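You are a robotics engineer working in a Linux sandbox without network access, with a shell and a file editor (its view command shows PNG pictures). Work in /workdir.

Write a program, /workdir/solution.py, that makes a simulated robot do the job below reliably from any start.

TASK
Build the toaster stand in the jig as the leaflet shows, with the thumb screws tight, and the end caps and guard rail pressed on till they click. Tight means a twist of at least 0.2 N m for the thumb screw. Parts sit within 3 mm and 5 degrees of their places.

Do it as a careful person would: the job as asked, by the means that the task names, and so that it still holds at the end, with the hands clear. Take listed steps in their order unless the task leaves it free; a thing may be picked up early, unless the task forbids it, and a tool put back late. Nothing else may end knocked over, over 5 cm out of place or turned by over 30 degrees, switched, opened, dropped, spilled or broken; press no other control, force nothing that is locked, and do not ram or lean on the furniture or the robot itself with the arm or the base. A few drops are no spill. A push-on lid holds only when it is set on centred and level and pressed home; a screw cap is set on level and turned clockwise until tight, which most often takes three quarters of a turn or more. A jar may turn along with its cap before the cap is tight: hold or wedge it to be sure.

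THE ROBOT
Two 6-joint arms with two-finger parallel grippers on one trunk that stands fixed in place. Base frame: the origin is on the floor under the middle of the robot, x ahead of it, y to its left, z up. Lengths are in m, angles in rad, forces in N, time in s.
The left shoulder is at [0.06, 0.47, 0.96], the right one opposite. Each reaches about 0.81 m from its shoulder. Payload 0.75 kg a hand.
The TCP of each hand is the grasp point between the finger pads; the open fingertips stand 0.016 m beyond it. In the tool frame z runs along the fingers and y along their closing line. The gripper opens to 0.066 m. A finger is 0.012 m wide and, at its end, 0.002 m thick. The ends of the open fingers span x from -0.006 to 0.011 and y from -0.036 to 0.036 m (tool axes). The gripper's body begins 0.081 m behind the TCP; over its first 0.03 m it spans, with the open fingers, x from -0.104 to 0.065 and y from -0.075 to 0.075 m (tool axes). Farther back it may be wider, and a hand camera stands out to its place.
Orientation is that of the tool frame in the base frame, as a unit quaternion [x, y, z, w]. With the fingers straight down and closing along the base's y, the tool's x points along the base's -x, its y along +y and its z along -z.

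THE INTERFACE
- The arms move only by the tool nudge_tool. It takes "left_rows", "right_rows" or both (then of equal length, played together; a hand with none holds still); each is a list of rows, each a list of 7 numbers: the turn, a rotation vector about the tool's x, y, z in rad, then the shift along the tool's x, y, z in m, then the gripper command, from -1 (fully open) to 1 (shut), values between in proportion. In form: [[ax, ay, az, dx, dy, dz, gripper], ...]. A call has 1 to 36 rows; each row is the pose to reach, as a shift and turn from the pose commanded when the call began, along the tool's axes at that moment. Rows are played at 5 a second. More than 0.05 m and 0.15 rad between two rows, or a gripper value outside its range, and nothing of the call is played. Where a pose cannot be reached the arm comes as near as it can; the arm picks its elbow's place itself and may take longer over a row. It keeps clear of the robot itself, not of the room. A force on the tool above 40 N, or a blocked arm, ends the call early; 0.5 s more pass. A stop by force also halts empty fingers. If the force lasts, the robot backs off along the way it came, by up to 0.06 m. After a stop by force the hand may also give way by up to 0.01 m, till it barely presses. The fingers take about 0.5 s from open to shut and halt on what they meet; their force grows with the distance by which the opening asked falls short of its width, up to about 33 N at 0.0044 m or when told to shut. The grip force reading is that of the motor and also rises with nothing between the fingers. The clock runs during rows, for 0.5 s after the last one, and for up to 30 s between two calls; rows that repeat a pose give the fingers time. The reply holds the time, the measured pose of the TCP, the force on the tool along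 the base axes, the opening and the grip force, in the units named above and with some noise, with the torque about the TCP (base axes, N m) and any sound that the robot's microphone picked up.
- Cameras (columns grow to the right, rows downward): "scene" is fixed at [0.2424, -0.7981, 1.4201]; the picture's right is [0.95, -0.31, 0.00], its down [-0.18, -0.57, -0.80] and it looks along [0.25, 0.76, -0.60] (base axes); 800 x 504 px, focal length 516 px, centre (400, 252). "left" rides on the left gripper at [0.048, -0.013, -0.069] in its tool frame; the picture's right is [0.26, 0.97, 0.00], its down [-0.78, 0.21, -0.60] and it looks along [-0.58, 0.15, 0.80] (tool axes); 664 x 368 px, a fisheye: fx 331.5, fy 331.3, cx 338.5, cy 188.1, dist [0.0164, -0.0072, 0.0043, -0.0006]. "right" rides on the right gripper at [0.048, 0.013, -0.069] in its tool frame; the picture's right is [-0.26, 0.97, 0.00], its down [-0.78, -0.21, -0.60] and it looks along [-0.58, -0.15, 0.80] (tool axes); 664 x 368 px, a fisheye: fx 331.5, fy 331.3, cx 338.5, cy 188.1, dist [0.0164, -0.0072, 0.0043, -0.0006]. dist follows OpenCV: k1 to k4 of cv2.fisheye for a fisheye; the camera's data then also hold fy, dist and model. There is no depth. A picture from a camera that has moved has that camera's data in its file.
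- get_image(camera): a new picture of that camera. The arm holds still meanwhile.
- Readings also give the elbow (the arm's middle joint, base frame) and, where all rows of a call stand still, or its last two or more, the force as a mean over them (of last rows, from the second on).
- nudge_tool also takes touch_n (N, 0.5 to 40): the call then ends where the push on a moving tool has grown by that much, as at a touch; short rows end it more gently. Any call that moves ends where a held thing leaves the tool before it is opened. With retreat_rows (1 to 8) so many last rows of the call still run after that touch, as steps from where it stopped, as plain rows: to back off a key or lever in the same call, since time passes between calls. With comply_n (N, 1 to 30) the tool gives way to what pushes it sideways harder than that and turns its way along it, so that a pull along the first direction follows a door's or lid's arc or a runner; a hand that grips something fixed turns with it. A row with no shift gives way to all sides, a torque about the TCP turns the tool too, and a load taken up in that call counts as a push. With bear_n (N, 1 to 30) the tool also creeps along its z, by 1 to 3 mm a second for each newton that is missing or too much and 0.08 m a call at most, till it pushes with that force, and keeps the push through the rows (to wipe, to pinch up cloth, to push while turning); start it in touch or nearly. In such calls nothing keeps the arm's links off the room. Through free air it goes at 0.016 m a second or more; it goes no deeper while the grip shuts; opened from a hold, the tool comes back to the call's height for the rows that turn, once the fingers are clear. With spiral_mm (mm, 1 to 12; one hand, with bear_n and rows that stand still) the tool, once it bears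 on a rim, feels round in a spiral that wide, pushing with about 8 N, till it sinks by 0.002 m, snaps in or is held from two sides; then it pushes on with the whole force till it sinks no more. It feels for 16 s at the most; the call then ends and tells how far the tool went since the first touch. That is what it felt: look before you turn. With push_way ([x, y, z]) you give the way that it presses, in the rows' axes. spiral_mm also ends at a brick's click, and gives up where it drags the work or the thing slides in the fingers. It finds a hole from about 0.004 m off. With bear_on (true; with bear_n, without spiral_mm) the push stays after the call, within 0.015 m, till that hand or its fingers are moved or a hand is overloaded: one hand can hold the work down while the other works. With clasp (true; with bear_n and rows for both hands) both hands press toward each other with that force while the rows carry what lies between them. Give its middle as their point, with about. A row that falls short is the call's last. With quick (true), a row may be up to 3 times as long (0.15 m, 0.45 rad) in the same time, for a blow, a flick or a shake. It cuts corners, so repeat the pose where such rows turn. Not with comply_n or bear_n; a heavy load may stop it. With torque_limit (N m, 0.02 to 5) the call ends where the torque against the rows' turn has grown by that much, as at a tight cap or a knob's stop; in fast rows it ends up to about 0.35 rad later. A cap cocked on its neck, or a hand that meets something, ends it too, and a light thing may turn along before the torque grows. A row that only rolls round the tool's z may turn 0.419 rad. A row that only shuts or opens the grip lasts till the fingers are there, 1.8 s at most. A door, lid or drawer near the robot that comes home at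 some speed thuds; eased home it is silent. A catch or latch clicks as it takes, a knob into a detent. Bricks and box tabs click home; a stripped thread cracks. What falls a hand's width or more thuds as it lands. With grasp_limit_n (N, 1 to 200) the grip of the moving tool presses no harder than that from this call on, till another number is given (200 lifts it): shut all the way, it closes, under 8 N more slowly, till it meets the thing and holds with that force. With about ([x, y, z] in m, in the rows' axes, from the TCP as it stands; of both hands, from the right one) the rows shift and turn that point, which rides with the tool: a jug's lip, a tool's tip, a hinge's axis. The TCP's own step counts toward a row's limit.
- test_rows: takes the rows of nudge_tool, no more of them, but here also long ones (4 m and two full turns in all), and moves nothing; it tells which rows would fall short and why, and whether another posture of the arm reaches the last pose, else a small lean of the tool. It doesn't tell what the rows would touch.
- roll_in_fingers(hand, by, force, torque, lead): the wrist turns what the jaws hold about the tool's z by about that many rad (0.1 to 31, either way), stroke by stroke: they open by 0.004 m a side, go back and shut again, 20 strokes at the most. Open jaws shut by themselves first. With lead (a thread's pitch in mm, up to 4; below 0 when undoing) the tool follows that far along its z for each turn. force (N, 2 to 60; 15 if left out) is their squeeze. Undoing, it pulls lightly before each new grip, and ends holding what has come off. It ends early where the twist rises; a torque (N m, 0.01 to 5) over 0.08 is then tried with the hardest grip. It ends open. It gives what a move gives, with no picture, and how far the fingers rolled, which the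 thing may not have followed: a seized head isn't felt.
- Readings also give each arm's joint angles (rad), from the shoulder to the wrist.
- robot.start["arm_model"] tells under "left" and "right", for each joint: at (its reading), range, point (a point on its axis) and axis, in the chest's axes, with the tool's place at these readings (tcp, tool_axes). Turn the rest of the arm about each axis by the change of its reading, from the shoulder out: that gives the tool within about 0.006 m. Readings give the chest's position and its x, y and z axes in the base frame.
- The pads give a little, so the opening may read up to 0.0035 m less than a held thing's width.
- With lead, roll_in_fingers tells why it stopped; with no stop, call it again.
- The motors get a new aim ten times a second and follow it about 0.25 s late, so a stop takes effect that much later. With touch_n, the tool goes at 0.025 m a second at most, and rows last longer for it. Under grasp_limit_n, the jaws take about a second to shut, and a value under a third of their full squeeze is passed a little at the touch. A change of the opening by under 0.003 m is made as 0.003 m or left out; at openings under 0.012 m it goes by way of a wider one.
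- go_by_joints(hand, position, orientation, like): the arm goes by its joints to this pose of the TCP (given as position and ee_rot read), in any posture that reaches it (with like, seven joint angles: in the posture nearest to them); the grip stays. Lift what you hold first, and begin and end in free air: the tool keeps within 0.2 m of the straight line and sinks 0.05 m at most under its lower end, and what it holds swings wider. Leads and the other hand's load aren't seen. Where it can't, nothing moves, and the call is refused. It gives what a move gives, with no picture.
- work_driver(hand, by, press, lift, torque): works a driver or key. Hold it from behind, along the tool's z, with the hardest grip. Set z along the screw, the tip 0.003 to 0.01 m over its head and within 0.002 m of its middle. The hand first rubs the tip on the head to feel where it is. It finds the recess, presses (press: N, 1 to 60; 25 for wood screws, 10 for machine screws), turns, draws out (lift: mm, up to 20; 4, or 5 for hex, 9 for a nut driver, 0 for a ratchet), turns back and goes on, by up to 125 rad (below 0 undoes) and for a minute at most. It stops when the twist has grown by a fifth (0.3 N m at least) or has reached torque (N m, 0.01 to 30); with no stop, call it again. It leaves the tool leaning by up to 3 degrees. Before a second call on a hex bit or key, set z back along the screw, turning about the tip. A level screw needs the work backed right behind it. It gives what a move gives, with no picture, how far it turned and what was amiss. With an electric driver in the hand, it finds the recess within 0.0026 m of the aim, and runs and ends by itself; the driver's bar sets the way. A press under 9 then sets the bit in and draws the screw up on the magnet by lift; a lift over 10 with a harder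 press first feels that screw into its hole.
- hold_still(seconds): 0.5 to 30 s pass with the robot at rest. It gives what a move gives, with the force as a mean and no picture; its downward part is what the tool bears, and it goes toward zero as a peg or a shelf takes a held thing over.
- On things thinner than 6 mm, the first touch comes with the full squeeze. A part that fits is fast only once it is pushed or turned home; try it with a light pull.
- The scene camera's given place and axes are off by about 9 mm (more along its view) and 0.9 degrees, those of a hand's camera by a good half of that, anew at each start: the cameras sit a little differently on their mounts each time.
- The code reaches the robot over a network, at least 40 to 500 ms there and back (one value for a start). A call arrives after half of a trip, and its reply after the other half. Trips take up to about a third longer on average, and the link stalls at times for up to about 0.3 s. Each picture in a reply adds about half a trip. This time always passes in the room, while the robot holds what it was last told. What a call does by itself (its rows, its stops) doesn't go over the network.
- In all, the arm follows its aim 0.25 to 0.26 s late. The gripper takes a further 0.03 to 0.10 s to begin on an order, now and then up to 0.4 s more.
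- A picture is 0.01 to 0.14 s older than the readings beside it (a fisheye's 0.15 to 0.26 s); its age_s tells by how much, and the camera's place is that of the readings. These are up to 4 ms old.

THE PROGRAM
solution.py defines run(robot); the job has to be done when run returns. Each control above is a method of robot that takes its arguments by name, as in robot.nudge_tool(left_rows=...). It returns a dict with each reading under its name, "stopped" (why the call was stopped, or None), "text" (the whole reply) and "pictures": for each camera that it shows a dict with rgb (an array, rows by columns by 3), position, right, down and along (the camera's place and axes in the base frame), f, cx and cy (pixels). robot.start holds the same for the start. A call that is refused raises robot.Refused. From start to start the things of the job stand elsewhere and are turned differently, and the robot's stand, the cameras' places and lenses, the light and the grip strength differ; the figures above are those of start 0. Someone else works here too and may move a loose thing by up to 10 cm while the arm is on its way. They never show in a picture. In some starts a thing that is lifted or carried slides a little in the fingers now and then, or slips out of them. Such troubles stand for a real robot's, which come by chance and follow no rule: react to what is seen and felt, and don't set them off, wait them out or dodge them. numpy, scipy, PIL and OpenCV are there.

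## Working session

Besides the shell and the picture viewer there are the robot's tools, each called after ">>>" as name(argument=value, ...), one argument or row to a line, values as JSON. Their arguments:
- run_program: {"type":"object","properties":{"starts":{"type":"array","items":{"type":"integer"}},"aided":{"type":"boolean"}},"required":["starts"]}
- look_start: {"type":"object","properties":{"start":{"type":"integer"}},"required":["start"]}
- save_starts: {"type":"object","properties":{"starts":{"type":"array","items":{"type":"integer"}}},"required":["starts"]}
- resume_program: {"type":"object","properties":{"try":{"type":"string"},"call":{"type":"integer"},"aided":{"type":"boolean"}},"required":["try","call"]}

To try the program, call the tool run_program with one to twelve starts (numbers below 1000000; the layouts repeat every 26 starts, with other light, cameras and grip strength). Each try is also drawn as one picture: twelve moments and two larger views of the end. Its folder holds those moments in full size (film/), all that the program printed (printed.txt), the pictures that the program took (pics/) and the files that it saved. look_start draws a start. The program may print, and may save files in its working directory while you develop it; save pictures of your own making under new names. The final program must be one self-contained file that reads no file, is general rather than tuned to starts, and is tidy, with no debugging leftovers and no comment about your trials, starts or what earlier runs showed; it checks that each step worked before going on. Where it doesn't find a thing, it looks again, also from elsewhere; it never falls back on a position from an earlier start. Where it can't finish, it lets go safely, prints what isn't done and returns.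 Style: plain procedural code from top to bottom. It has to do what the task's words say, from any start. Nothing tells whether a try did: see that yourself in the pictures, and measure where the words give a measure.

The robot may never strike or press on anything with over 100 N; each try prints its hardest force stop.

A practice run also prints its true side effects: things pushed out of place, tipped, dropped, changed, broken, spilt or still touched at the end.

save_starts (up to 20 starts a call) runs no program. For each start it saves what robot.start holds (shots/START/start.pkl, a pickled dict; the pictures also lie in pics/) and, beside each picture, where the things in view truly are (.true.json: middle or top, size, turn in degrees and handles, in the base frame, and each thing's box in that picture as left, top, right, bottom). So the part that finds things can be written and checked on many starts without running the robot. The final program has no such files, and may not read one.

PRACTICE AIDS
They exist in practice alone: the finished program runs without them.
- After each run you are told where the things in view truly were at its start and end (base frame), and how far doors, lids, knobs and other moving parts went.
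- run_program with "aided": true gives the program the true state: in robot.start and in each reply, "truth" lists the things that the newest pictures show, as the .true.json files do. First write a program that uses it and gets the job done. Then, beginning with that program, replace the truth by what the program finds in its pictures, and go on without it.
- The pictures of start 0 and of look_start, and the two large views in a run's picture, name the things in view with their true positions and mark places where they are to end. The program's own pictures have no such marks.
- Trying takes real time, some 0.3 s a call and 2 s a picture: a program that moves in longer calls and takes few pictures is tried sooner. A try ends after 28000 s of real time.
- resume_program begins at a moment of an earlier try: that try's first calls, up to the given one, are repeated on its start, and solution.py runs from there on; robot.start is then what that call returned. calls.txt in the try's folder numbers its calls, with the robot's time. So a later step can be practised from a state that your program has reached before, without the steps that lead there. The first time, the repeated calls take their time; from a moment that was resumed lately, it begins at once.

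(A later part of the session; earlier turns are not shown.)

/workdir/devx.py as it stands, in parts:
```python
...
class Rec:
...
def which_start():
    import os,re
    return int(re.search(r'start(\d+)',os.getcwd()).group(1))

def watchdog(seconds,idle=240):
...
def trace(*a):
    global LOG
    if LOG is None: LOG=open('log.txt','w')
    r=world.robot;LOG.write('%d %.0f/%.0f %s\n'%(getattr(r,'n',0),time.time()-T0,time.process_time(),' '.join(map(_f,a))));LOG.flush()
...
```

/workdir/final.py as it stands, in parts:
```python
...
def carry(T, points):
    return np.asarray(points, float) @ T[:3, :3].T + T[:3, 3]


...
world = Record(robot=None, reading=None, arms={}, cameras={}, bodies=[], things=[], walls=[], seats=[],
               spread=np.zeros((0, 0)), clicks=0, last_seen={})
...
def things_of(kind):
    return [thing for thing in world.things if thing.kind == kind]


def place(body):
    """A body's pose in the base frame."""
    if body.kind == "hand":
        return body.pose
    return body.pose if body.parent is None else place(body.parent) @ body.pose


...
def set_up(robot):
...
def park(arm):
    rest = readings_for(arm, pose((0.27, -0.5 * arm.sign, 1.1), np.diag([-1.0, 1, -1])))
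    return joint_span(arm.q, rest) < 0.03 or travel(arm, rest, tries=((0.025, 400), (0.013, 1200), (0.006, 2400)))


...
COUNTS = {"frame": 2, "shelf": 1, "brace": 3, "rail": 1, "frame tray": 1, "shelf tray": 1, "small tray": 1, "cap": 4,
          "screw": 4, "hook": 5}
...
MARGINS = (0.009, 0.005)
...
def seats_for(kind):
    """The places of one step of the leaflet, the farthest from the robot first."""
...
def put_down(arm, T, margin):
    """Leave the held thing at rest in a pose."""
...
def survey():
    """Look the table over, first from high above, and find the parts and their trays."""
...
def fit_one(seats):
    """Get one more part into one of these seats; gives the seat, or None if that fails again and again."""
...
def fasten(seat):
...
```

```bash
cd /workdir; cat src/m_fasten.py src/z_job.py; cat devx.py; cat build.py
```

```text
# ---------------------------------------------------------------- screws

KNOB, KNOB_MARGIN, STROKE_STEP, PITCH, TIGHT = 0.0252, 0.006, 6 * DEG, 0.001, 0.2


def screw_frame(seat):
    """The seat of a screw, with the base's axes as far as the shelf is level."""
    T = goal_of(seat)
    return pose(T[:3, 3], axes_from(T[:3, 2], Y))


def stroke_poses(seat, grip, angles, height):
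    return np.array([screw_frame(seat) @ pose(height * Z, turn(angle * Z)) @ grip for angle in angles])


def stroke_costs(arm, tools, screw):
    """How hard it is to have the open hand at each of a row of poses on a knob."""
    gaps = room_gap(hand_at(arm, tools, np.full(len(tools), KNOB + 2 * KNOB_MARGIN)), obstacles([screw]))
    return reach_cost(arm, 0, tools, raised(tools, 0.006), backed(tools, 0.02)) + 2 * ramp(gaps, 7 * MM, 0) + 9 * (gaps < 2 * MM)


def stroke_plan(arm, seat):
    """The grip on a knob and the angles, clockwise, of the stroke that turns it fastest and with most ease."""
    angles, best = -np.arange(81) * STROKE_STEP, Record(merit=0)
    for grip, _, cost in pinches((0, 0, 21), X, -Z, KNOB / MM, range(-85, 86, 5), [7, 11]):
        tools = stroke_poses(seat, grip, angles, 0)
        costs = stroke_costs(arm, tools, seat.thing) + cost
        swings = np.abs(np.diff(readings_for(arm, tools), axis=0)).max(1)
        for first in range(60):
            for last in range(first + 1, first + 21):
                if max(costs[first], costs[last]) > 5 or swings[last - 1] > 0.4:
                    break
                merit = (last - first) / (1 + costs[first:last + 1].max()) / (4 + 1.2 * np.maximum(swings[first:last], 0.15).sum())
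                if merit > best.merit:
                    best = Record(merit=merit, arm=arm, grip=grip, angles=angles[first:last + 1])
    return best


def swing(arm, poses, grip):
    """Shut or open the fingers, then go briskly through some poses; gives the twist about the upright at the end."""
    arm.grip = grip
    aims = aims_for(arm, paced(arm, readings_for(arm, poses), 2))
    return play(arm, np.vstack([arm.aim, aims, aims[-1]]), free=grip < 1, quick=True)[arm.name + "_wrist_torque"][2]


def start_thread(arm, seat):
    """Turn a screw that has just been set in, as far as the hand comes with it."""
    axis = screw_frame(seat)
    tools = np.array([turned(arm.pose, -k * STROKE_STEP * axis[:3, 2], axis[:3, 3]) for k in range(21)])
    easy = (stroke_costs(arm, tools, arm.held) < 4)[1:] & (np.abs(np.diff(readings_for(arm, tools), axis=0)).max(1) < 0.4)
    count = np.cumprod(easy).sum()
    if count:
        follow(arm, paced(arm, readings_for(arm, raised(tools[:count + 1], -2 * MM))), free=False)
    seat.turned = count * STROKE_STEP


def return_stroke(arm, poses):
    swing(arm, poses[::-1], grip_for(KNOB + 2 * KNOB_MARGIN))
    across, along = off_target(arm, poses[0], [PADS], poses[0][:3, 2])
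    if across > 2 * MM or abs(along) > 2.5 * MM:
        approach(arm, poses[0], 0, 1.2 * MM)


def twist_borne(arm, poses):
    """The most twist that the shut fingers put on a knob, over what the same steps take with open fingers."""
    felt = []
    for grip in (arm.grip, 1.0):
        felt.append([swing(arm, poses[k:k + 2], grip) for k in range(len(poses) - 1)])
        return_stroke(arm, poses)
    trace("twists", np.array(felt) * 10)  #D
    return np.max(np.subtract(felt[1], felt[0]))


def tighten(seat):
    """Turn a screw stroke by stroke till it is down and the fingers, at their hardest grip, slip on its knob."""
    screw = seat.thing
    plan = max((stroke_plan(arm, seat) for arm in world.arms.values()), key=lambda each: each.merit)
    if not plan.merit:
        raise Trouble("it is out of reach")
    arm, twists = plan.arm, []
    trace("stroke", arm.name, plan.merit, plan.angles[[0, -1]] / DEG, np.arccos(-plan.grip[2, 2]) / DEG)  #D

    def poses():
        return stroke_poses(seat, plan.grip, plan.angles, max(RESTING["screw"] - PITCH * seat.turned / (2 * np.pi), 0))

    arm.grip = grip_for(KNOB + 2 * KNOB_MARGIN)
    go_to(arm, backed(poses()[0], BACK_OFF))
    look_at(arm.name, screw)
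    if not (approach(arm, poses()[0], 0.02, 1.5 * MM) and approach(arm, poses()[0], 0, 1.2 * MM)):
        let_go(arm, KNOB + 2 * KNOB_MARGIN)
        raise Trouble("the fingers do not get to its knob")
    down, twist = 2 * np.pi * RESTING["screw"] / PITCH, 0
    for last in max(seat.turned, down) + np.array([1.2, 2.5, 4, 7]):
        for _ in range(200):
            if seat.turned > last:
                break
            twists.append(swing(arm, raised(poses(), -1.5 * MM), 1.0))
            seat.turned += np.ptp(plan.angles)
            return_stroke(arm, poses())
            if len(twists) > 4 and min(twists[-2:]) > np.median(twists) + TIGHT:
                break
        trace("turned", seat.turned / 2 / np.pi, np.array(twists[-8:]) * 10, np.median(twists or [0]))  #D
        twist = twist_borne(arm, poses()[:6])
        if twist > TIGHT + 0.03:
            break
    glide(arm, backed(arm.pose, BACK_OFF))
    unsettle_stand()
    set_place(screw, raised(goal_of(seat), 0.003), size_of(1, (0.5, 0.5, 3)), seat.base)
    for watcher, far in ((arm, 0.16), (other_arm(arm), 0.2), (arm, 0.25)):
        if go_to_see(watcher, carry(goal_of(seat), (0, 0, 0.014)), 0.1, far, [carry(goal_of(seat), (0, 0, 0.2))], 10 * DEG):
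            view = look_at(watcher.name, screw)
            trace("down?", view.fits[screw.name], height_over(screw, goal_of(seat)) / MM, twist, snap(view))  #D
            if shows(view, screw) and height_over(screw, goal_of(seat)) < 1.5 * MM:
                break
    else:
        seat.turned = down * (1 - height_over(screw, goal_of(seat)) / RESTING["screw"])
        raise Trouble("it has not gone down")
    if twist < TIGHT:
        raise Trouble("it is not felt to be tight")
    seat.fast = True


# ---------------------------------------------------------------- push fits

def press(arm, point, forces):
    """Bear down on a point harder and harder till it clicks; the aims allow for the give of the joints."""
    q, clicks, height = arm.q, world.clicks, arm.pose[2, 3]
    give = SOFTNESS * torques_from(true_links(arm), Z, point)
    for force in forces:
        aim = np.clip(aims_for(arm, q[None])[0] - force * give, LOW - 0.1, HIGH)
        reply = play(arm, np.linspace(arm.aim, aim, 4)[[1, 2, 3, 3]], free=False)
        rd(arm, "press %d sunk %.1f" % (force, (height - arm.pose[2, 3]) / MM))  #D
        if world.clicks > clicks or reply["stopped"] or arm.pose[2, 3] < height - 7 * MM:
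            break
    follow(arm, [arm.q, arm.q], free=False)
    unsettle_stand()
    return world.clicks > clicks


def press_on_top(seat):
    """Press a part home with the tips of the shut fingers."""
    thing = seat.thing
    top = np.array([0, 0, thing.form.high[2]])
    azimuths = range(0, 180, 10) if seat.kind == "cap" else range(-40, 41, 10)
    tilts = range(-80, 81, 10) if seat.kind == "cap" else (-75, -65, -55, 55, 65, 75)
    tools = place(thing) @ [grip for a in azimuths for grip, _, _ in pinches(top / MM, turn(a * DEG * Z) @ X, -Z, 0, tilts, [12])]
    options = []
    for arm in world.arms.values():
        touching = tools.copy()
        for _ in range(12):
            touching[room_gap(hand_at(arm, touching, np.zeros(len(tools))), [(thing.form, place(thing))]) < 0, 2, 3] += MM
        costs = reach_cost(arm, 0, touching, raised(touching, 0.02), raised(touching, -0.03)) + RANDOM.random(len(tools))
        costs += room_cost(arm, raised(touching, -2 * MM), np.full(len(tools), -2 * MARGINS[-1]), 0.02, obstacles([thing]))[0]
        options.append((costs.min(), arm, touching[costs.argmin()]))
    cost, arm, T = min(options, key=lambda option: option[0])
    if not np.isfinite(cost):
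        raise Trouble("it is out of reach")
    arm.grip, grip = 1.0, inverse(place(thing)) @ T
    go_to(arm, raised(T, 0.02))
    look_at(arm.name, thing)
    T = place(thing) @ grip
    bring(arm, raised(T, 0.004), [PADS], -Z, 1.2 * MM, 3)
    glide(arm, raised(T, -0.003), speed=0.15, free=False)
    seat.fast = press(arm, carry(place(thing), top), (15, 22, 29, 35, 40))
    glide(arm, raised(T, 0.03), free=False)
    if not seat.fast:
        raise Trouble("it has not clicked")


# ---------------------------------------------------------------- the job

LARGE_SEARCHES = ((("shelf", "frame"), 0.22), (("frame tray", "shelf tray", "small tray"), 0.07), (("brace", "rail"), 0.08))


def first_look():
    """Find the jig in the pictures of the start."""
    views = [picture_of(camera, world.robot.start) for camera in ("scene", *HANDS)]
    for view in views[1:]:
        measure_fingers(view)
    jig = add_thing("jig", jig_from(views), size_of((0.02, 0.02, 4), (20, 20, 0.1)))
    for view in views * 2:
        measure_things(view, [jig])
    return jig


def search_in(kinds, views, low, high, pitch):
    tones = sorted({tone for kind in kinds for tone in CUES[kind]})
    field = field_of(views, tones, low, high, pitch)
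    return {kind: take_in(kind, views, field) for kind in kinds}


def survey():
    """Look the table over, first from high above, and find the parts and their trays."""
    jig = first_look()
    J, views = jig.pose.copy(), []
    leaflet = (shape([box(300, 0, 140, 260, 0, 330, "plain")]), J)
    world.walls = [leaflet, (shape([box(0, 0, 400, 900, 0, 230, "plain")]), J)]
    park(world.arms["left"])
    for arm in reversed(world.arms.values()):
        views += views_of(arm, carry(J, (-0.03, 0, 0.02)), 2, 0.3, 0.42, lowest=50 * DEG)
        views += views_of(arm, carry(J, (-0.09, -0.36 * arm.sign, 0.06)), 3, 0.3, 0.42, lowest=50 * DEG)
        park(arm)
    views.append(look("scene"))
    for view in views:
        measure_things(view, [jig])
    for kinds, top in LARGE_SEARCHES:
        search_in(kinds, views, (0.22, J[1, 3] - 0.62, TABLE + 0.002), J[:3, 3] + (0.17, 0.62, top), 0.005)
    world.walls = [leaflet, (shape([box(-200, 0, 100, 220, 0, 65, "plain")]), J)]
    close = []
    for arm in reversed(world.arms.values()):
        close += views_of(arm, carry(J, (-0.2, -0.09 * arm.sign, 0.02)), 3, 0.19, 0.26, lowest=55 * DEG)
        park(arm)
    for kinds in (("cap", "screw"), ("hook",)):
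        search_in(kinds, close + views[:-1], J[:3, 3] + (-0.31, -0.25, 0.002), J[:3, 3] + (-0.06, 0.25, 0.09), 0.0025)
    world.walls = [leaflet]


def floors():
    """The levels on which a stray part may lie."""
    return [TABLE] + [place(shelf)[2, 3] + 0.004 for shelf in things_of("shelf") if shelf.done]


def seek_round(kind, spot, count):
    """Look round a spot for the missing things of a kind; True if one is found."""
    known, small, views = len(things_of(kind)), kind in SMALL, []
    reach, top, pitch = (0.15, 0.09, 0.0025) if small else (0.32, 0.24, 0.005)
    over_shelf = len(floors()) > 1 and gaps_to(np.array([[*spot[:2], floors()[1], 0]]), obstacles(walls=False))[0] < 0.01
    for level in floors()[::-1] if over_shelf else floors()[:1]:
        target = np.array([*spot[:2], level + 0.02])
        for arm in sorted(world.arms.values(), key=lambda arm: norm(arm.shoulder - target)):
            if len(views) < count and not arm.held:
                if not other_arm(arm).held:
                    park(other_arm(arm))
                views += views_of(arm, target, count - len(views), *((0.17, 0.27) if small else (0.3, 0.45)), lowest=30 * DEG)
        if views:
            search_in([kind], views, target - (reach, reach, 0.018), target + (reach, reach, top), pitch)
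        if len(things_of(kind)) > known:
            return True
        count += 3
    return False


def seek(kind, spot):
    """Look for a missing thing, first round the spot where it was, then all over the table."""
    J = place(things_of("jig")[0])
    spots = [carry(J, (x, y, 0)) for x in (-0.2, 0, 0.2) for y in np.arange(-2, 3) * 0.22]
    return any(seek_round(kind, each, 4) for each in [spot] + sorted(spots, key=lambda each: norm((each - spot)[:2])))


def forget(thing):
    world.things = [other for other in world.things if other is not thing]
    world.last_seen[thing.kind] = middle_of(thing.form, place(thing))


def mount(plan):
    """Set the held part into its seat and leave it there."""
    arm, seat, clicks = plan.last.arm, plan.seat, world.clicks
    thing = arm.held
    set_in(arm, seat, plan.turns)
    if seat.kind == "screw":
        start_thread(arm, seat)
    seat.fast = seat.kind not in RESTING or world.clicks > clicks
    if seat.kind in ("cap", "rail") and not seat.fast:
        seat.fast = press(arm, carry(arm.pose, PADS), (13, 20, 26, 32))
    glide(arm, arm.pose, free=False)
    let_go(arm, arm.width + 2 * plan.last.margin, seat.base)
    seat.thing, seat.turns = thing, plan.turns
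    if not seen_in_seat(arm, seat) and not (seat.fast and seat.kind in RESTING):
        seat.thing = None
        raise Trouble("it is not in its seat")
    thing.done = True


def next_move(seats, shunned):
    """The part that is easiest to get into one of these seats, and the plan for it."""
    kind = seats[0].kind
    things = [arm.held for arm in world.arms.values() if arm.held] or [each for each in things_of(kind) if not each.done]
    plans = [(plan_for(each, seats, [grip for thing, grip in shunned if thing is each]), each) for each in things]
    return min([(plan, each) for plan, each in plans if plan], key=lambda pair: pair[0].cost, default=(None, None))


def fit_one(seats):
    """Get one more part into one of these seats; gives the seat, or None if that fails again and again."""
    kind, shunned, troubles = seats[0].kind, [], 0
    for _ in range(30):
        mark_point(kind)  #D
        plan, thing = next_move(seats, shunned)
        try:
            if not plan:
                trace("no plan")  #D
                if len(things_of(kind)) == COUNTS[kind] or not seek(kind, world.last_seen[kind]):
                    return None
                continue
            trace("PLAN", thing.name, plan_text(thing, plan))  #D
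            if not in_hand(thing):
                pick_up(thing, plan.first)
            elif plan.way == "hand over":
                pass_over(thing, plan)
            elif plan.way == "put down":
                put_down(plan.first.arm, plan.between, plan.last.margin)
            else:
                mount(plan)
                return plan.seat
        except Trouble as trouble:
            print(f"{seats[0].name if len(seats) == 1 else kind}: {trouble}")
            trace("TROUBLE", trouble)  #D
            troubles += 1
            if troubles > 5:
                break
            if not in_hand(thing):
                shunned.append((thing, plan.first))
                if "no way" not in str(trouble):
                    forget(thing)
                    seek_round(kind, world.last_seen[kind], 4)
    return None


def fasten(seat):
    for _ in range(3):
        try:
            if not seat.fast:
                mark_point("fasten")  #D
                (tighten if seat.kind == "screw" else press_on_top)(seat)
        except Trouble as trouble:
            print(f"{seat.name}: {trouble}")
            trace("TROUBLE", trouble)  #D


def build(last=None):
    for kind in DEPTHS:
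        if not any(seat.kind == kind for seat in world.seats):
            world.seats += seats_for(kind)
        world.last_seen.setdefault(kind, carry(place(things_of("jig")[0]), (-0.18, 0, 0)))
        for _ in range(COUNTS[kind]):
            free = [seat for seat in world.seats if seat.kind == kind and not seat.thing]
            if free and not fit_one(free if kind == "hook" else free[:1]):
                return
            for seat in world.seats:
                if seat.thing:
                    fasten(seat)
        if kind == last: return  #D
# dev helpers, exec'd after final.py
import pickle,time,sys,json
np.set_printoptions(precision=3,suppress=True,linewidth=200)
class Rec:
    def __init__(s,robot,out='calls.pkl'):
        s.r=robot;s.start=robot.start;s.Refused=robot.Refused;s.f=open(out,'wb');s.n=0;s.truth=robot.start.get('truth');s.put(('start',{},dict(robot.start)))
    def put(s,x): pickle.dump(x,s.f);s.f.flush()
    def __getattr__(s,k):
        def f(**kw):
            s.n+=1;Rec.beat=time.time()
            r=getattr(s.r,k)(**kw);s.put((k,kw,dict(r)));s.last=r;Rec.beat=time.time()
            if r.get('stopped') or 'heard' in r.get('text',''): trace('!!',k,r.get('stopped'),[l for l in r['text'].split('\n') if 'heard' in l])
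            if r.get('truth'): s.truth=r['truth']
            return r
        return f
def load_calls(run):
    f=open(run if run.endswith('pkl') else f'/workdir/runs/{run}/calls.pkl','rb');out=[]
    while True:
        try: out.append(pickle.load(f))
        except EOFError: return out
def notes(r): return [l for l in r['text'].split('\n') if not any(k in l for k in('_position','_ee_rot','force:','_torque','_opening','angles','_elbow','chest','time:','allow'))]
def rz(a): return turn(Z*a*DEG)
def tool(az=0,tilt=0,roll=0): return rz(az)@turn(-Y*tilt*DEG)@np.diag([-1.,1,-1])@rz(-roll)
def truth_things(truth):
    ts=truth['things'] if isinstance(truth,dict) else truth
    return ts
def shots_truth(s):
    out={}
    for c in ('scene','left','right'):
        for t in json.load(open(f'/workdir/shots/{s%26}/pics/000_{c}.true.json'))['things']: out[(t['name'],tuple(t['centre']))]=t
    return sorted(out.values(),key=lambda t:(t['name'],t['centre'][1]))
def init_truth(ts,small=True):
    sp=size_of((.05,.05,.5),(.5,.5,.2));tr=size_of((.05,.05,1),(3,3,.1))
    by=lambda n:[t for t in ts if t['name']==n]
    t=by('assembly jig')[0];jig=add_thing('jig',pose((*t['centre'][:2],.74),rz(t['yaw']%180-90)),size_of((.01,.01,.3),(.3,.3,.05)))
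    fs=sorted(by('side frame'),key=lambda t:-t['centre'][1])
    add_thing('frame tray',pose((*fs[0]['centre'][:2],.74),rz(fs[0]['yaw']-90)),tr)
    for t in fs: add_thing('frame',pose((*t['centre'][:2],.7484),rz(t['yaw']-90))@pose((0,-.009,0)),size_of(.5,(.5,.5,.2)))
    for t in by('cross brace'): add_thing('brace',pose(t['centre'],rz(t['yaw'])),size_of((.3,.3+t['tilt'],.5),.5))
    t=by('steel shelf')[0];add_thing('shelf tray',pose((*t['centre'][:2],.74),rz(t['yaw'])),tr)
    add_thing('shelf',pose((*t['centre'][:2],.7605),rz(t['yaw']+90))@pose((.0065,0,0)),sp)
    for t in by('guard rail'): add_thing('rail',pose((*t['centre'][:2],.7485),rz(t['yaw'])),size_of(1,.5))
    c=by('end cap')+by('thumb screw')
    tray=add_thing('small tray',jig.pose@pose((-.242,0,0)),size_of((.05,.05,3),(10,15,.1)))
    if small:
        for t in by('utensil hook'):
            if t['tilt']<5: add_thing('hook',pose(t['centre'],rz(t['yaw']+90))@pose((.014,0,.015)),size_of(2,1))
        for t in by('thumb screw'):
            if t['tilt']<5: add_thing('screw',pose(t['centre'])@pose((0,0,-.0075)),size_of(1,1))
        for t in by('end cap'):
            if t['tilt']<5: add_thing('cap',pose(t['centre'],rz(t['yaw']+90))@pose((0,0,-.0095)),size_of(1,1))
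    world.walls=[(shape([box(300,0,140,260,0,330,'plain')]),jig.pose.copy())]
def overlay(view,things=None,sc=1.4,hands=False,text=''):
    im=np.ascontiguousarray((255*(view.rgb[:,:,::-1]/255.)**.7).astype(np.uint8));im=cv2.resize(im,None,fx=sc,fy=sc,interpolation=cv2.INTER_CUBIC)
    hul=thing_hulls()
    L=[outline(view,t.form,place(t),hul,view.hulls,5) for t in (things or world.things)]
    if view.camera in world.arms: L+=[outline(view,FINGER_LINES[s],finger_place(world.arms[view.camera],s),spacing=6) for s in SIDES]
    for l in L:
        for u,r in zip(l.pixels,l.rim): cv2.circle(im,(int((u[0]+.5)*sc*4-2),int((u[1]+.5)*sc*4-2)),3,(0,255,0) if r else (0,0,255),-1,cv2.LINE_AA,2)
    if hands:
        for a in world.arms.values():
            if a.name!=view.camera:
                for b in arm_balls(a,true_links(a),a.opening):
                    u=pixels_of(view,b[:3]);d=b[:3]-view.pose[:3,3]
                    if d@view.pose[:3,2]>.02: cv2.circle(im,(int(u[0]*sc),int(u[1]*sc)),int(b[3]/norm(d)*view.focal[0]*sc),(255,128,0),1,cv2.LINE_AA)
    cv2.putText(im,text,(5,20),0,.6,(255,0,255),2)
    return im
def sheet(ims,out='/workdir/v/c.png',cols=2):
    ims=[cv2.resize(i,(int(ims[0].shape[0]*i.shape[1]/i.shape[0]),ims[0].shape[0])) if i.shape!=ims[0].shape else i for i in ims];w=max(i.shape[1] for i in ims)
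    ims=[np.pad(i,((0,0),(0,w-i.shape[1]),(0,0))) for i in ims]
    while len(ims)%cols: ims.append(ims[0]*0)
    cv2.imwrite(out,np.vstack([np.hstack(ims[i:i+cols]) for i in range(0,len(ims),cols)]))
def errs(a):
    e=a.errors;return f'off {e[:6]/DEG} give {e[6:12]/DEG} shift {e[12:15]/MM} drift {e[15:18]/DEG} {e[18:]/MM}'
def which_start():
    import os,re
    return int(re.search(r'start(\d+)',os.getcwd()).group(1))

def watchdog(seconds,idle=240):
    import threading,faulthandler
    t0=time.time()
    def w():
        while True:
            time.sleep(2)
            if time.time()-t0>seconds or time.time()-Rec.beat>idle:
                print('WATCHDOG',time.time()-t0,flush=True);faulthandler.dump_traceback(file=sys.__stderr__);os._exit(3)
    Rec.beat=time.time();threading.Thread(target=w,daemon=True).start()

# ---- logging, snapshots, checkpoints
import os
def _f(x):
    if isinstance(x,(float,np.floating)): return '%.2f'%x if abs(x)<10 else '%.1f'%x
    if isinstance(x,np.ndarray): return '['+' '.join('%.1f'%v for v in x.ravel())+']'
    if isinstance(x,(tuple,list)): return '('+' '.join(map(_f,x))+')'
    return str(x)
T0=time.time();LOG=None
def trace(*a):
    global LOG
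    if LOG is None: LOG=open('log.txt','w')
    r=world.robot;LOG.write('%d %.0f/%.0f %s\n'%(getattr(r,'n',0),time.time()-T0,time.process_time(),' '.join(map(_f,a))));LOG.flush()
def snap(view):
    n=getattr(world.robot,'n',0);os.makedirs('snap',exist_ok=True)
    cv2.imwrite('snap/%d.jpg'%n,overlay(view,text=str(n)),[cv2.IMWRITE_JPEG_QUALITY,88]);return ''
def in_hand_text(arm):
    t=arm.held;G=inverse(t.pose)
    if not hasattr(t,'G0') or t.G0[0] is not arm: t.G0=(arm,t.pose.copy())
    s=step_at(t.G0[1][:3,3],np.array([.003,0,.006]))@step_between(t.G0[1],t.pose);return _f(np.r_[s[:3]/DEG,s[3:]/MM])+' op %.1f'%(arm.opening/MM)
def grip_text(g,P):
    T=P@g.tool;z=T[:3,2];return '%s t%.0f az%.0f m%.0f %s'%(g.arm.name[0],np.arccos(-z[2])/DEG,np.arctan2(z[1],z[0])/DEG,g.margin/MM,np.round(g.tool[:3,3]/MM).astype(int))
def plan_text(th,p):
    return '%s %.2f %s -> %s %s'%(p.way,p.cost,grip_text(p.first,place(th)),grip_text(p.last,p.between if p.way=='put down' else goal_of(p.seat,p.turns)),getattr(getattr(p,'seat',None),'name',''))
def _forms(): return {**{('F',k):v for k,v in FORMS.items()},('R',):world.robot}
def mark_point(label=''):
    r=world.robot
    if not isinstance(r,Rec): return
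    ids={id(v):k for k,v in _forms().items()}
    class P(pickle.Pickler):
        def persistent_id(s,o): return ids.get(id(o))
    os.makedirs('ck',exist_ok=True);rd=world.reading;world.reading={k:v for k,v in rd.items() if k!='pictures'}
    with open('ck/%d.pkl'%r.n,'wb') as f: P(f).dump(vars(world))
    trace('CK',label)
def resume(robot,run,call):
    fs=_forms();fs[('R',)]=robot
    class U(pickle.Unpickler):
        def persistent_load(s,k): return fs[tuple(k)]
    vars(world).update(U(open(f'/workdir/runs/{run}/ck/{call}.pkl','rb')).load())
    if robot is not None: robot.n=call
def DEBUG(kind,e,good): trace('find',kind,'*' if good else '-',middle_of(FORMS[kind],e.pose)*1000,'tilt',np.arccos(e.pose[2,2])/DEG,'fit',e.fit)

def rd(arm,label=''):
    r=world.reading;n=arm.name
    trace(label,'p',arm.pose[:3,3]*1000,'F',np.array(r.get(n+'_mean force',r[n+'_force'])),'T*10',np.array(r[n+'_wrist_torque'])*10,'op',arm.opening*1000,'ff',r[n+'_finger_force'],'lag',(arm.aim-arm.q)*1000)
_resume=resume
def resume(robot,run,call):
    _resume(robot,run,call)
    for t in world.things: t.mass=MASSES.get(t.kind,.02)
_resume2=resume
def resume(robot,run,call):
    _resume2(robot,run,call)
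    for a in world.arms.values(): vars(a).setdefault('borne',1.0)
    for s in world.seats: vars(s).setdefault('fast',bool(s.thing));vars(s).setdefault('turns',0)
import glob,sys
s=''.join(open(f).read() for f in sorted(glob.glob('/workdir/src/[a-z]_*.py')))
open('/workdir/final.py','w').write(s)
open('/workdir/clean.py','w').write(''.join(l for l in s.splitlines(True) if not l.rstrip().endswith('#D')))
```

```bash
cd /workdir; cat t11.py; cat t20.py; cat tr.py; cat lg.py; cat fake.py | head -60; ls runs | tail -30; tail -3 runs/031_start10/log.txt; tail -2 runs/029_start10/log.txt;  tail -2 runs/024_start10/log.txt
```

```text
exec(open('/workdir/final.py').read());exec(open('/workdir/devx.py').read())
def trace(*a): pass
def world_of(s):
    class F: start=pickle.load(open(f'/workdir/shots/{s}/start.pkl','rb'))
    set_up(F);world.seats=[];ts=shots_truth(s);init_truth(ts,False);tray=things_of('small tray')[0];sp=size_of(1,1)
    for k in ('cap','screw'):
        for T in seats_of(k): add_thing(k,T,sp)
    for t in ts:
        if t['name']=='utensil hook':
            R=np.eye(3) if t['tilt']<20 else turn(np.pi*X) if t['tilt']>170 else turn(RANDOM.choice([-1,1])*83*DEG*X)
            R=rz(t['yaw']+90)@R;add_thing('hook',pose(np.array(t['centre'])-R@(-.014,0,-.015),R),sp)
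desc=lambda th,g,P:grip_text(g,P)
if __name__=='__main__':
  V='-v' in sys.argv
  for s in [int(a) for a in sys.argv[1:] if a[0]!='-']:
    world_of(s);t0=time.time();line=''
    for kind in DEPTHS:
        seats=seats_for(kind);world.seats+=seats;line+=' '+kind+':'
        for _ in seats:
            free=[e for e in seats if not e.thing];todo=[t for t in things_of(kind) if not t.done]
            if not todo: break
            th=todo[0];t=time.time();p=plan_for(th,free if kind=='hook' else free[:1])
            line+=' '+('%s%.1f'%(p.way[0],p.cost) if p else 'XXX')
            if V and p: print(kind,p.way,'%.2f'%p.cost,desc(th,p.first,place(th)),'->',desc(th,p.last,p.between if p.way=='put down' else goal_of(p.seat,p.turns)),'%.1fs'%(time.time()-t))
            e=getattr(p,'seat',free[0]);e.thing=th;th.done=True;set_place(th,goal_of(e),size_of(1,1))
    print(s,(things_of('jig')[0].pose[:2,3]*1000).astype(int),line,'%.0fs'%(time.time()-t0),flush=True)
import sys
sys.argv,args=sys.argv[:1],sys.argv[1:]
__name__='x';exec(open('/workdir/t11.py').read())
for a in args:
    s,*sh=a.split(',');s=int(s);world_of(s);jig=things_of('jig')[0]
    if sh: jig.pose=shifted(jig.pose,np.array([float(sh[0]),float(sh[1]),0])*MM)
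    line=''
    for kind in DEPTHS:
        seats=seats_for(kind);world.seats+=seats
        for e in seats:
            todo=[t for t in things_of(kind) if not t.done]
            if not todo: break
            th=todo[0]
            if kind in('brace','screw','cap','rail') and e.name.startswith(('back','guard')):
                p=plan_for(th,[e]);line+=' %s:%s'%(kind[:2],'%s%.1f'%(p.way[0],p.cost) if p else 'XXX')
            e.thing=th;th.done=True;set_place(th,goal_of(e),size_of(1,1))
            if kind=='screw':
                b=max((stroke_plan(arm,e) for arm in world.arms.values()),key=lambda x:x.merit)
                line+=' (%s %.0f t%.0f m%.2f)'%(b.arm.name[0],np.ptp(b.angles)/DEG,np.arccos(-b.grip[2,2])/DEG,b.merit) if b.merit else ' (none)'
        if kind=='rail': break
    print(a,(jig.pose[:2,3]*1000).astype(int),line,flush=True)
import json,sys,pickle
def things(s):
    out={}
    for c in ('scene','left','right'):
        for t in json.load(open(f'shots/{s}/pics/000_{c}.true.json'))['things']:
            out[(t['name'],tuple(t['centre']))]=t
    return sorted(out.values(),key=lambda t:(t['name'],t['centre'][1]))
if __name__=='__main__':
  for s in map(int,sys.argv[1:]):
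    d=pickle.load(open(f'shots/{s}/start.pkl','rb'))
    print('start',s,'chest',d['chest position'],d['chest axes'][0],'cam',d['pictures']['scene']['position'],d['pictures']['scene']['f'], 'sh',d['arm_model']['left']['point'][1],d['arm_model']['right']['point'][1])
    for t in things(s):
        print('  ',t['name'],t['centre'],t['yaw'],t['tilt'],t['foot_top_z'],{k:v for k,v in t.items() if k not in('name','centre','yaw','tilt','foot_top_z','box','size')})
# lg.py RUN n1 n2 ... : sheet of snaps
import sys,cv2,numpy as np
ims=[cv2.imread(f'/workdir/runs/{sys.argv[1]}/snap/{n}.jpg') for n in sys.argv[2:]]
ims=[cv2.resize(i,(930,515)) for i in ims if i is not None]
if len(ims)>6: ims=[cv2.resize(i,(640,354),interpolation=cv2.INTER_AREA) for i in ims]
c=2 if len(ims)<=6 else 3
while len(ims)%c: ims.append(ims[0]*0)
cv2.imwrite('/workdir/v/c.png',np.vstack([np.hstack(ims[i:i+c]) for i in range(0,len(ims),c)]))
# kinematics-only stand-in for smoke tests: python fake.py START
import sys,os,pickle,numpy as np
sys.path.insert(0,'/workdir')
from dev import fk,ik,Rot
class Fake:
    class Refused(Exception): pass
    def __init__(s,n):
        s.start=pickle.load(open(f'/workdir/shots/{n}/start.pkl','rb'));s.r={k:v for k,v in s.start.items() if k!='pictures'};s.n=0
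        s.T={h:fk(h,np.delete(s.start[h+'_joint angles'],2)) for h in('left','right')}
    def nudge_tool(s,**kw):
        s.n+=1
        for h in s.T:
            if kw.get(h+'_rows'):
                rows=np.array(kw[h+'_rows']);assert 1<=len(rows)<=36 and np.abs(rows[:,6]).max()<=1
                a=np.vstack([np.zeros(7),rows]);d=np.diff(a,axis=0)
                assert np.linalg.norm(d[:,3:6],axis=1).max()<=.05,d
                assert (Rot.from_rotvec(a[1:,:3])*Rot.from_rotvec(a[:-1,:3]).inv()).magnitude().max()<=.15
                p,R=s.T[h];p,R=p+R@rows[-1,3:6],R@Rot.from_rotvec(rows[-1,:3]).as_matrix();s.T[h]=(p,R)
                s.r.update({h+'_position':list(p),h+'_ee_rot':list(Rot.from_matrix(R).as_quat()),h+'_joint angles':list(np.insert(ik(h,p,R),2,0)),h+'_opening':.033*(1-rows[-1,6])})
        return dict(s.r,stopped=None,text='')
    def hold_still(s,seconds): return dict(s.r,stopped=None,text='')
    def get_image(s,camera): return dict(pictures=s.start['pictures'])
if __name__=='__main__':
    n=int(sys.argv[1]);os.makedirs(f'/tmp/fake_start{n}',exist_ok=True);os.chdir(f'/tmp/fake_start{n}')
    g={};exec(open('/workdir/solution.py').read(),g);f=Fake(n);g['run'](f);print('calls',f.n)
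011_start6
011_start7
011_start8
011_start9
012_start10
012_start9
013_start10
013_start13
013_start6
013_start9
014_start10
014_start6
014_start9
015_start10
016_start10
017_start10
018_start10
019_start10
020_start10
021_start10
022_start10
023_start10
024_start10
025_start10
026_start10
027_start10
028_start19
029_start10
030_start10
031_start10
504 608/8 seen (0.91 39) [-1.5 -0.3 0.1 1.5 -1.2 -0.9] 
506 610/8 seen (0.90 85) [-0.8 0.8 -0.5 1.4 -0.8 -1.5] 
506 610/8 CK end
427 818/29 no plan
427 818/29 CK end
203 111/4 left (0.89 305) [-0.0 0.2 -0.3 -1.4 0.6 0.6] 
203 111/4 CK end
```

View /workdir/start0/pics/000_scene.png

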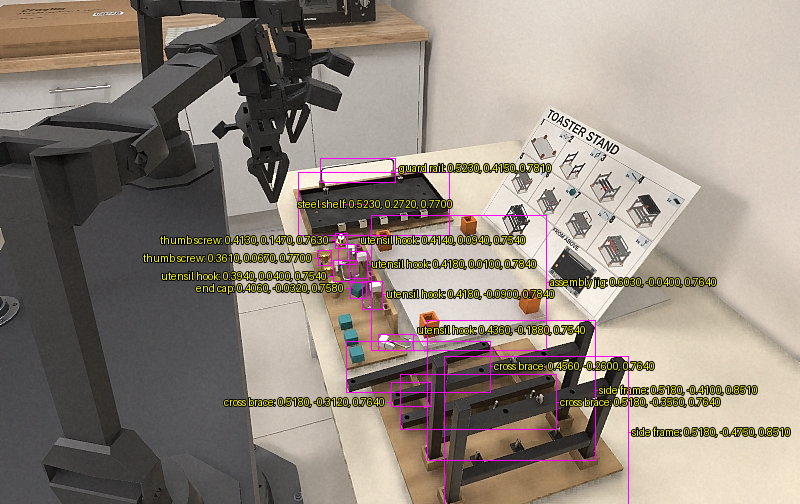

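```bash
cd /workdir; python build.py; cat >> devx.py <<'EOF'
def dev_build(kinds):
    for kind in kinds:
        if not any(seat.kind == kind for seat in world.seats): world.seats += seats_for(kind)
        world.last_seen.setdefault(kind, carry(place(things_of("jig")[0]), (-0.18, 0, 0)))
        skip=[]
        for _ in range(COUNTS[kind]):
            free=[s for s in world.seats if s.kind==kind and not s.thing and s.name not in skip]
            if not free: break
            seat=fit_one(free if kind=='hook' else free[:1])
            if seat:
                fasten(seat);trace('DONE',seat.name,seat.fast)
            else:
                trace('FAILED',free[0].name);print('FAILED',free[0].name);skip.append(free[0].name)
                for arm in world.arms.values():
                    if arm.held:
                        try: put_down(arm,arm.held.home,MARGINS[-1])
                        except Trouble as t:
                            trace('set aside',t)
                            if arm.held: return
                if kind in('frame','shelf'): return
                if kind=='hook': break
EOF
cat > solution.py <<'EOF'
exec(open('/workdir/final.py').read());exec(open('/workdir/devx.py').read())
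def run(robot):
    watchdog(2100);robot=Rec(robot);set_up(robot);survey()
    s=which_start()
    dev_build(['frame','brace','shelf']+(['screw','cap','rail','hook'] if s in (52,62,55,66) else ['hook','cap','rail']))
    for arm in world.arms.values(): park(arm)
EOF
```

```text
(no output)
```

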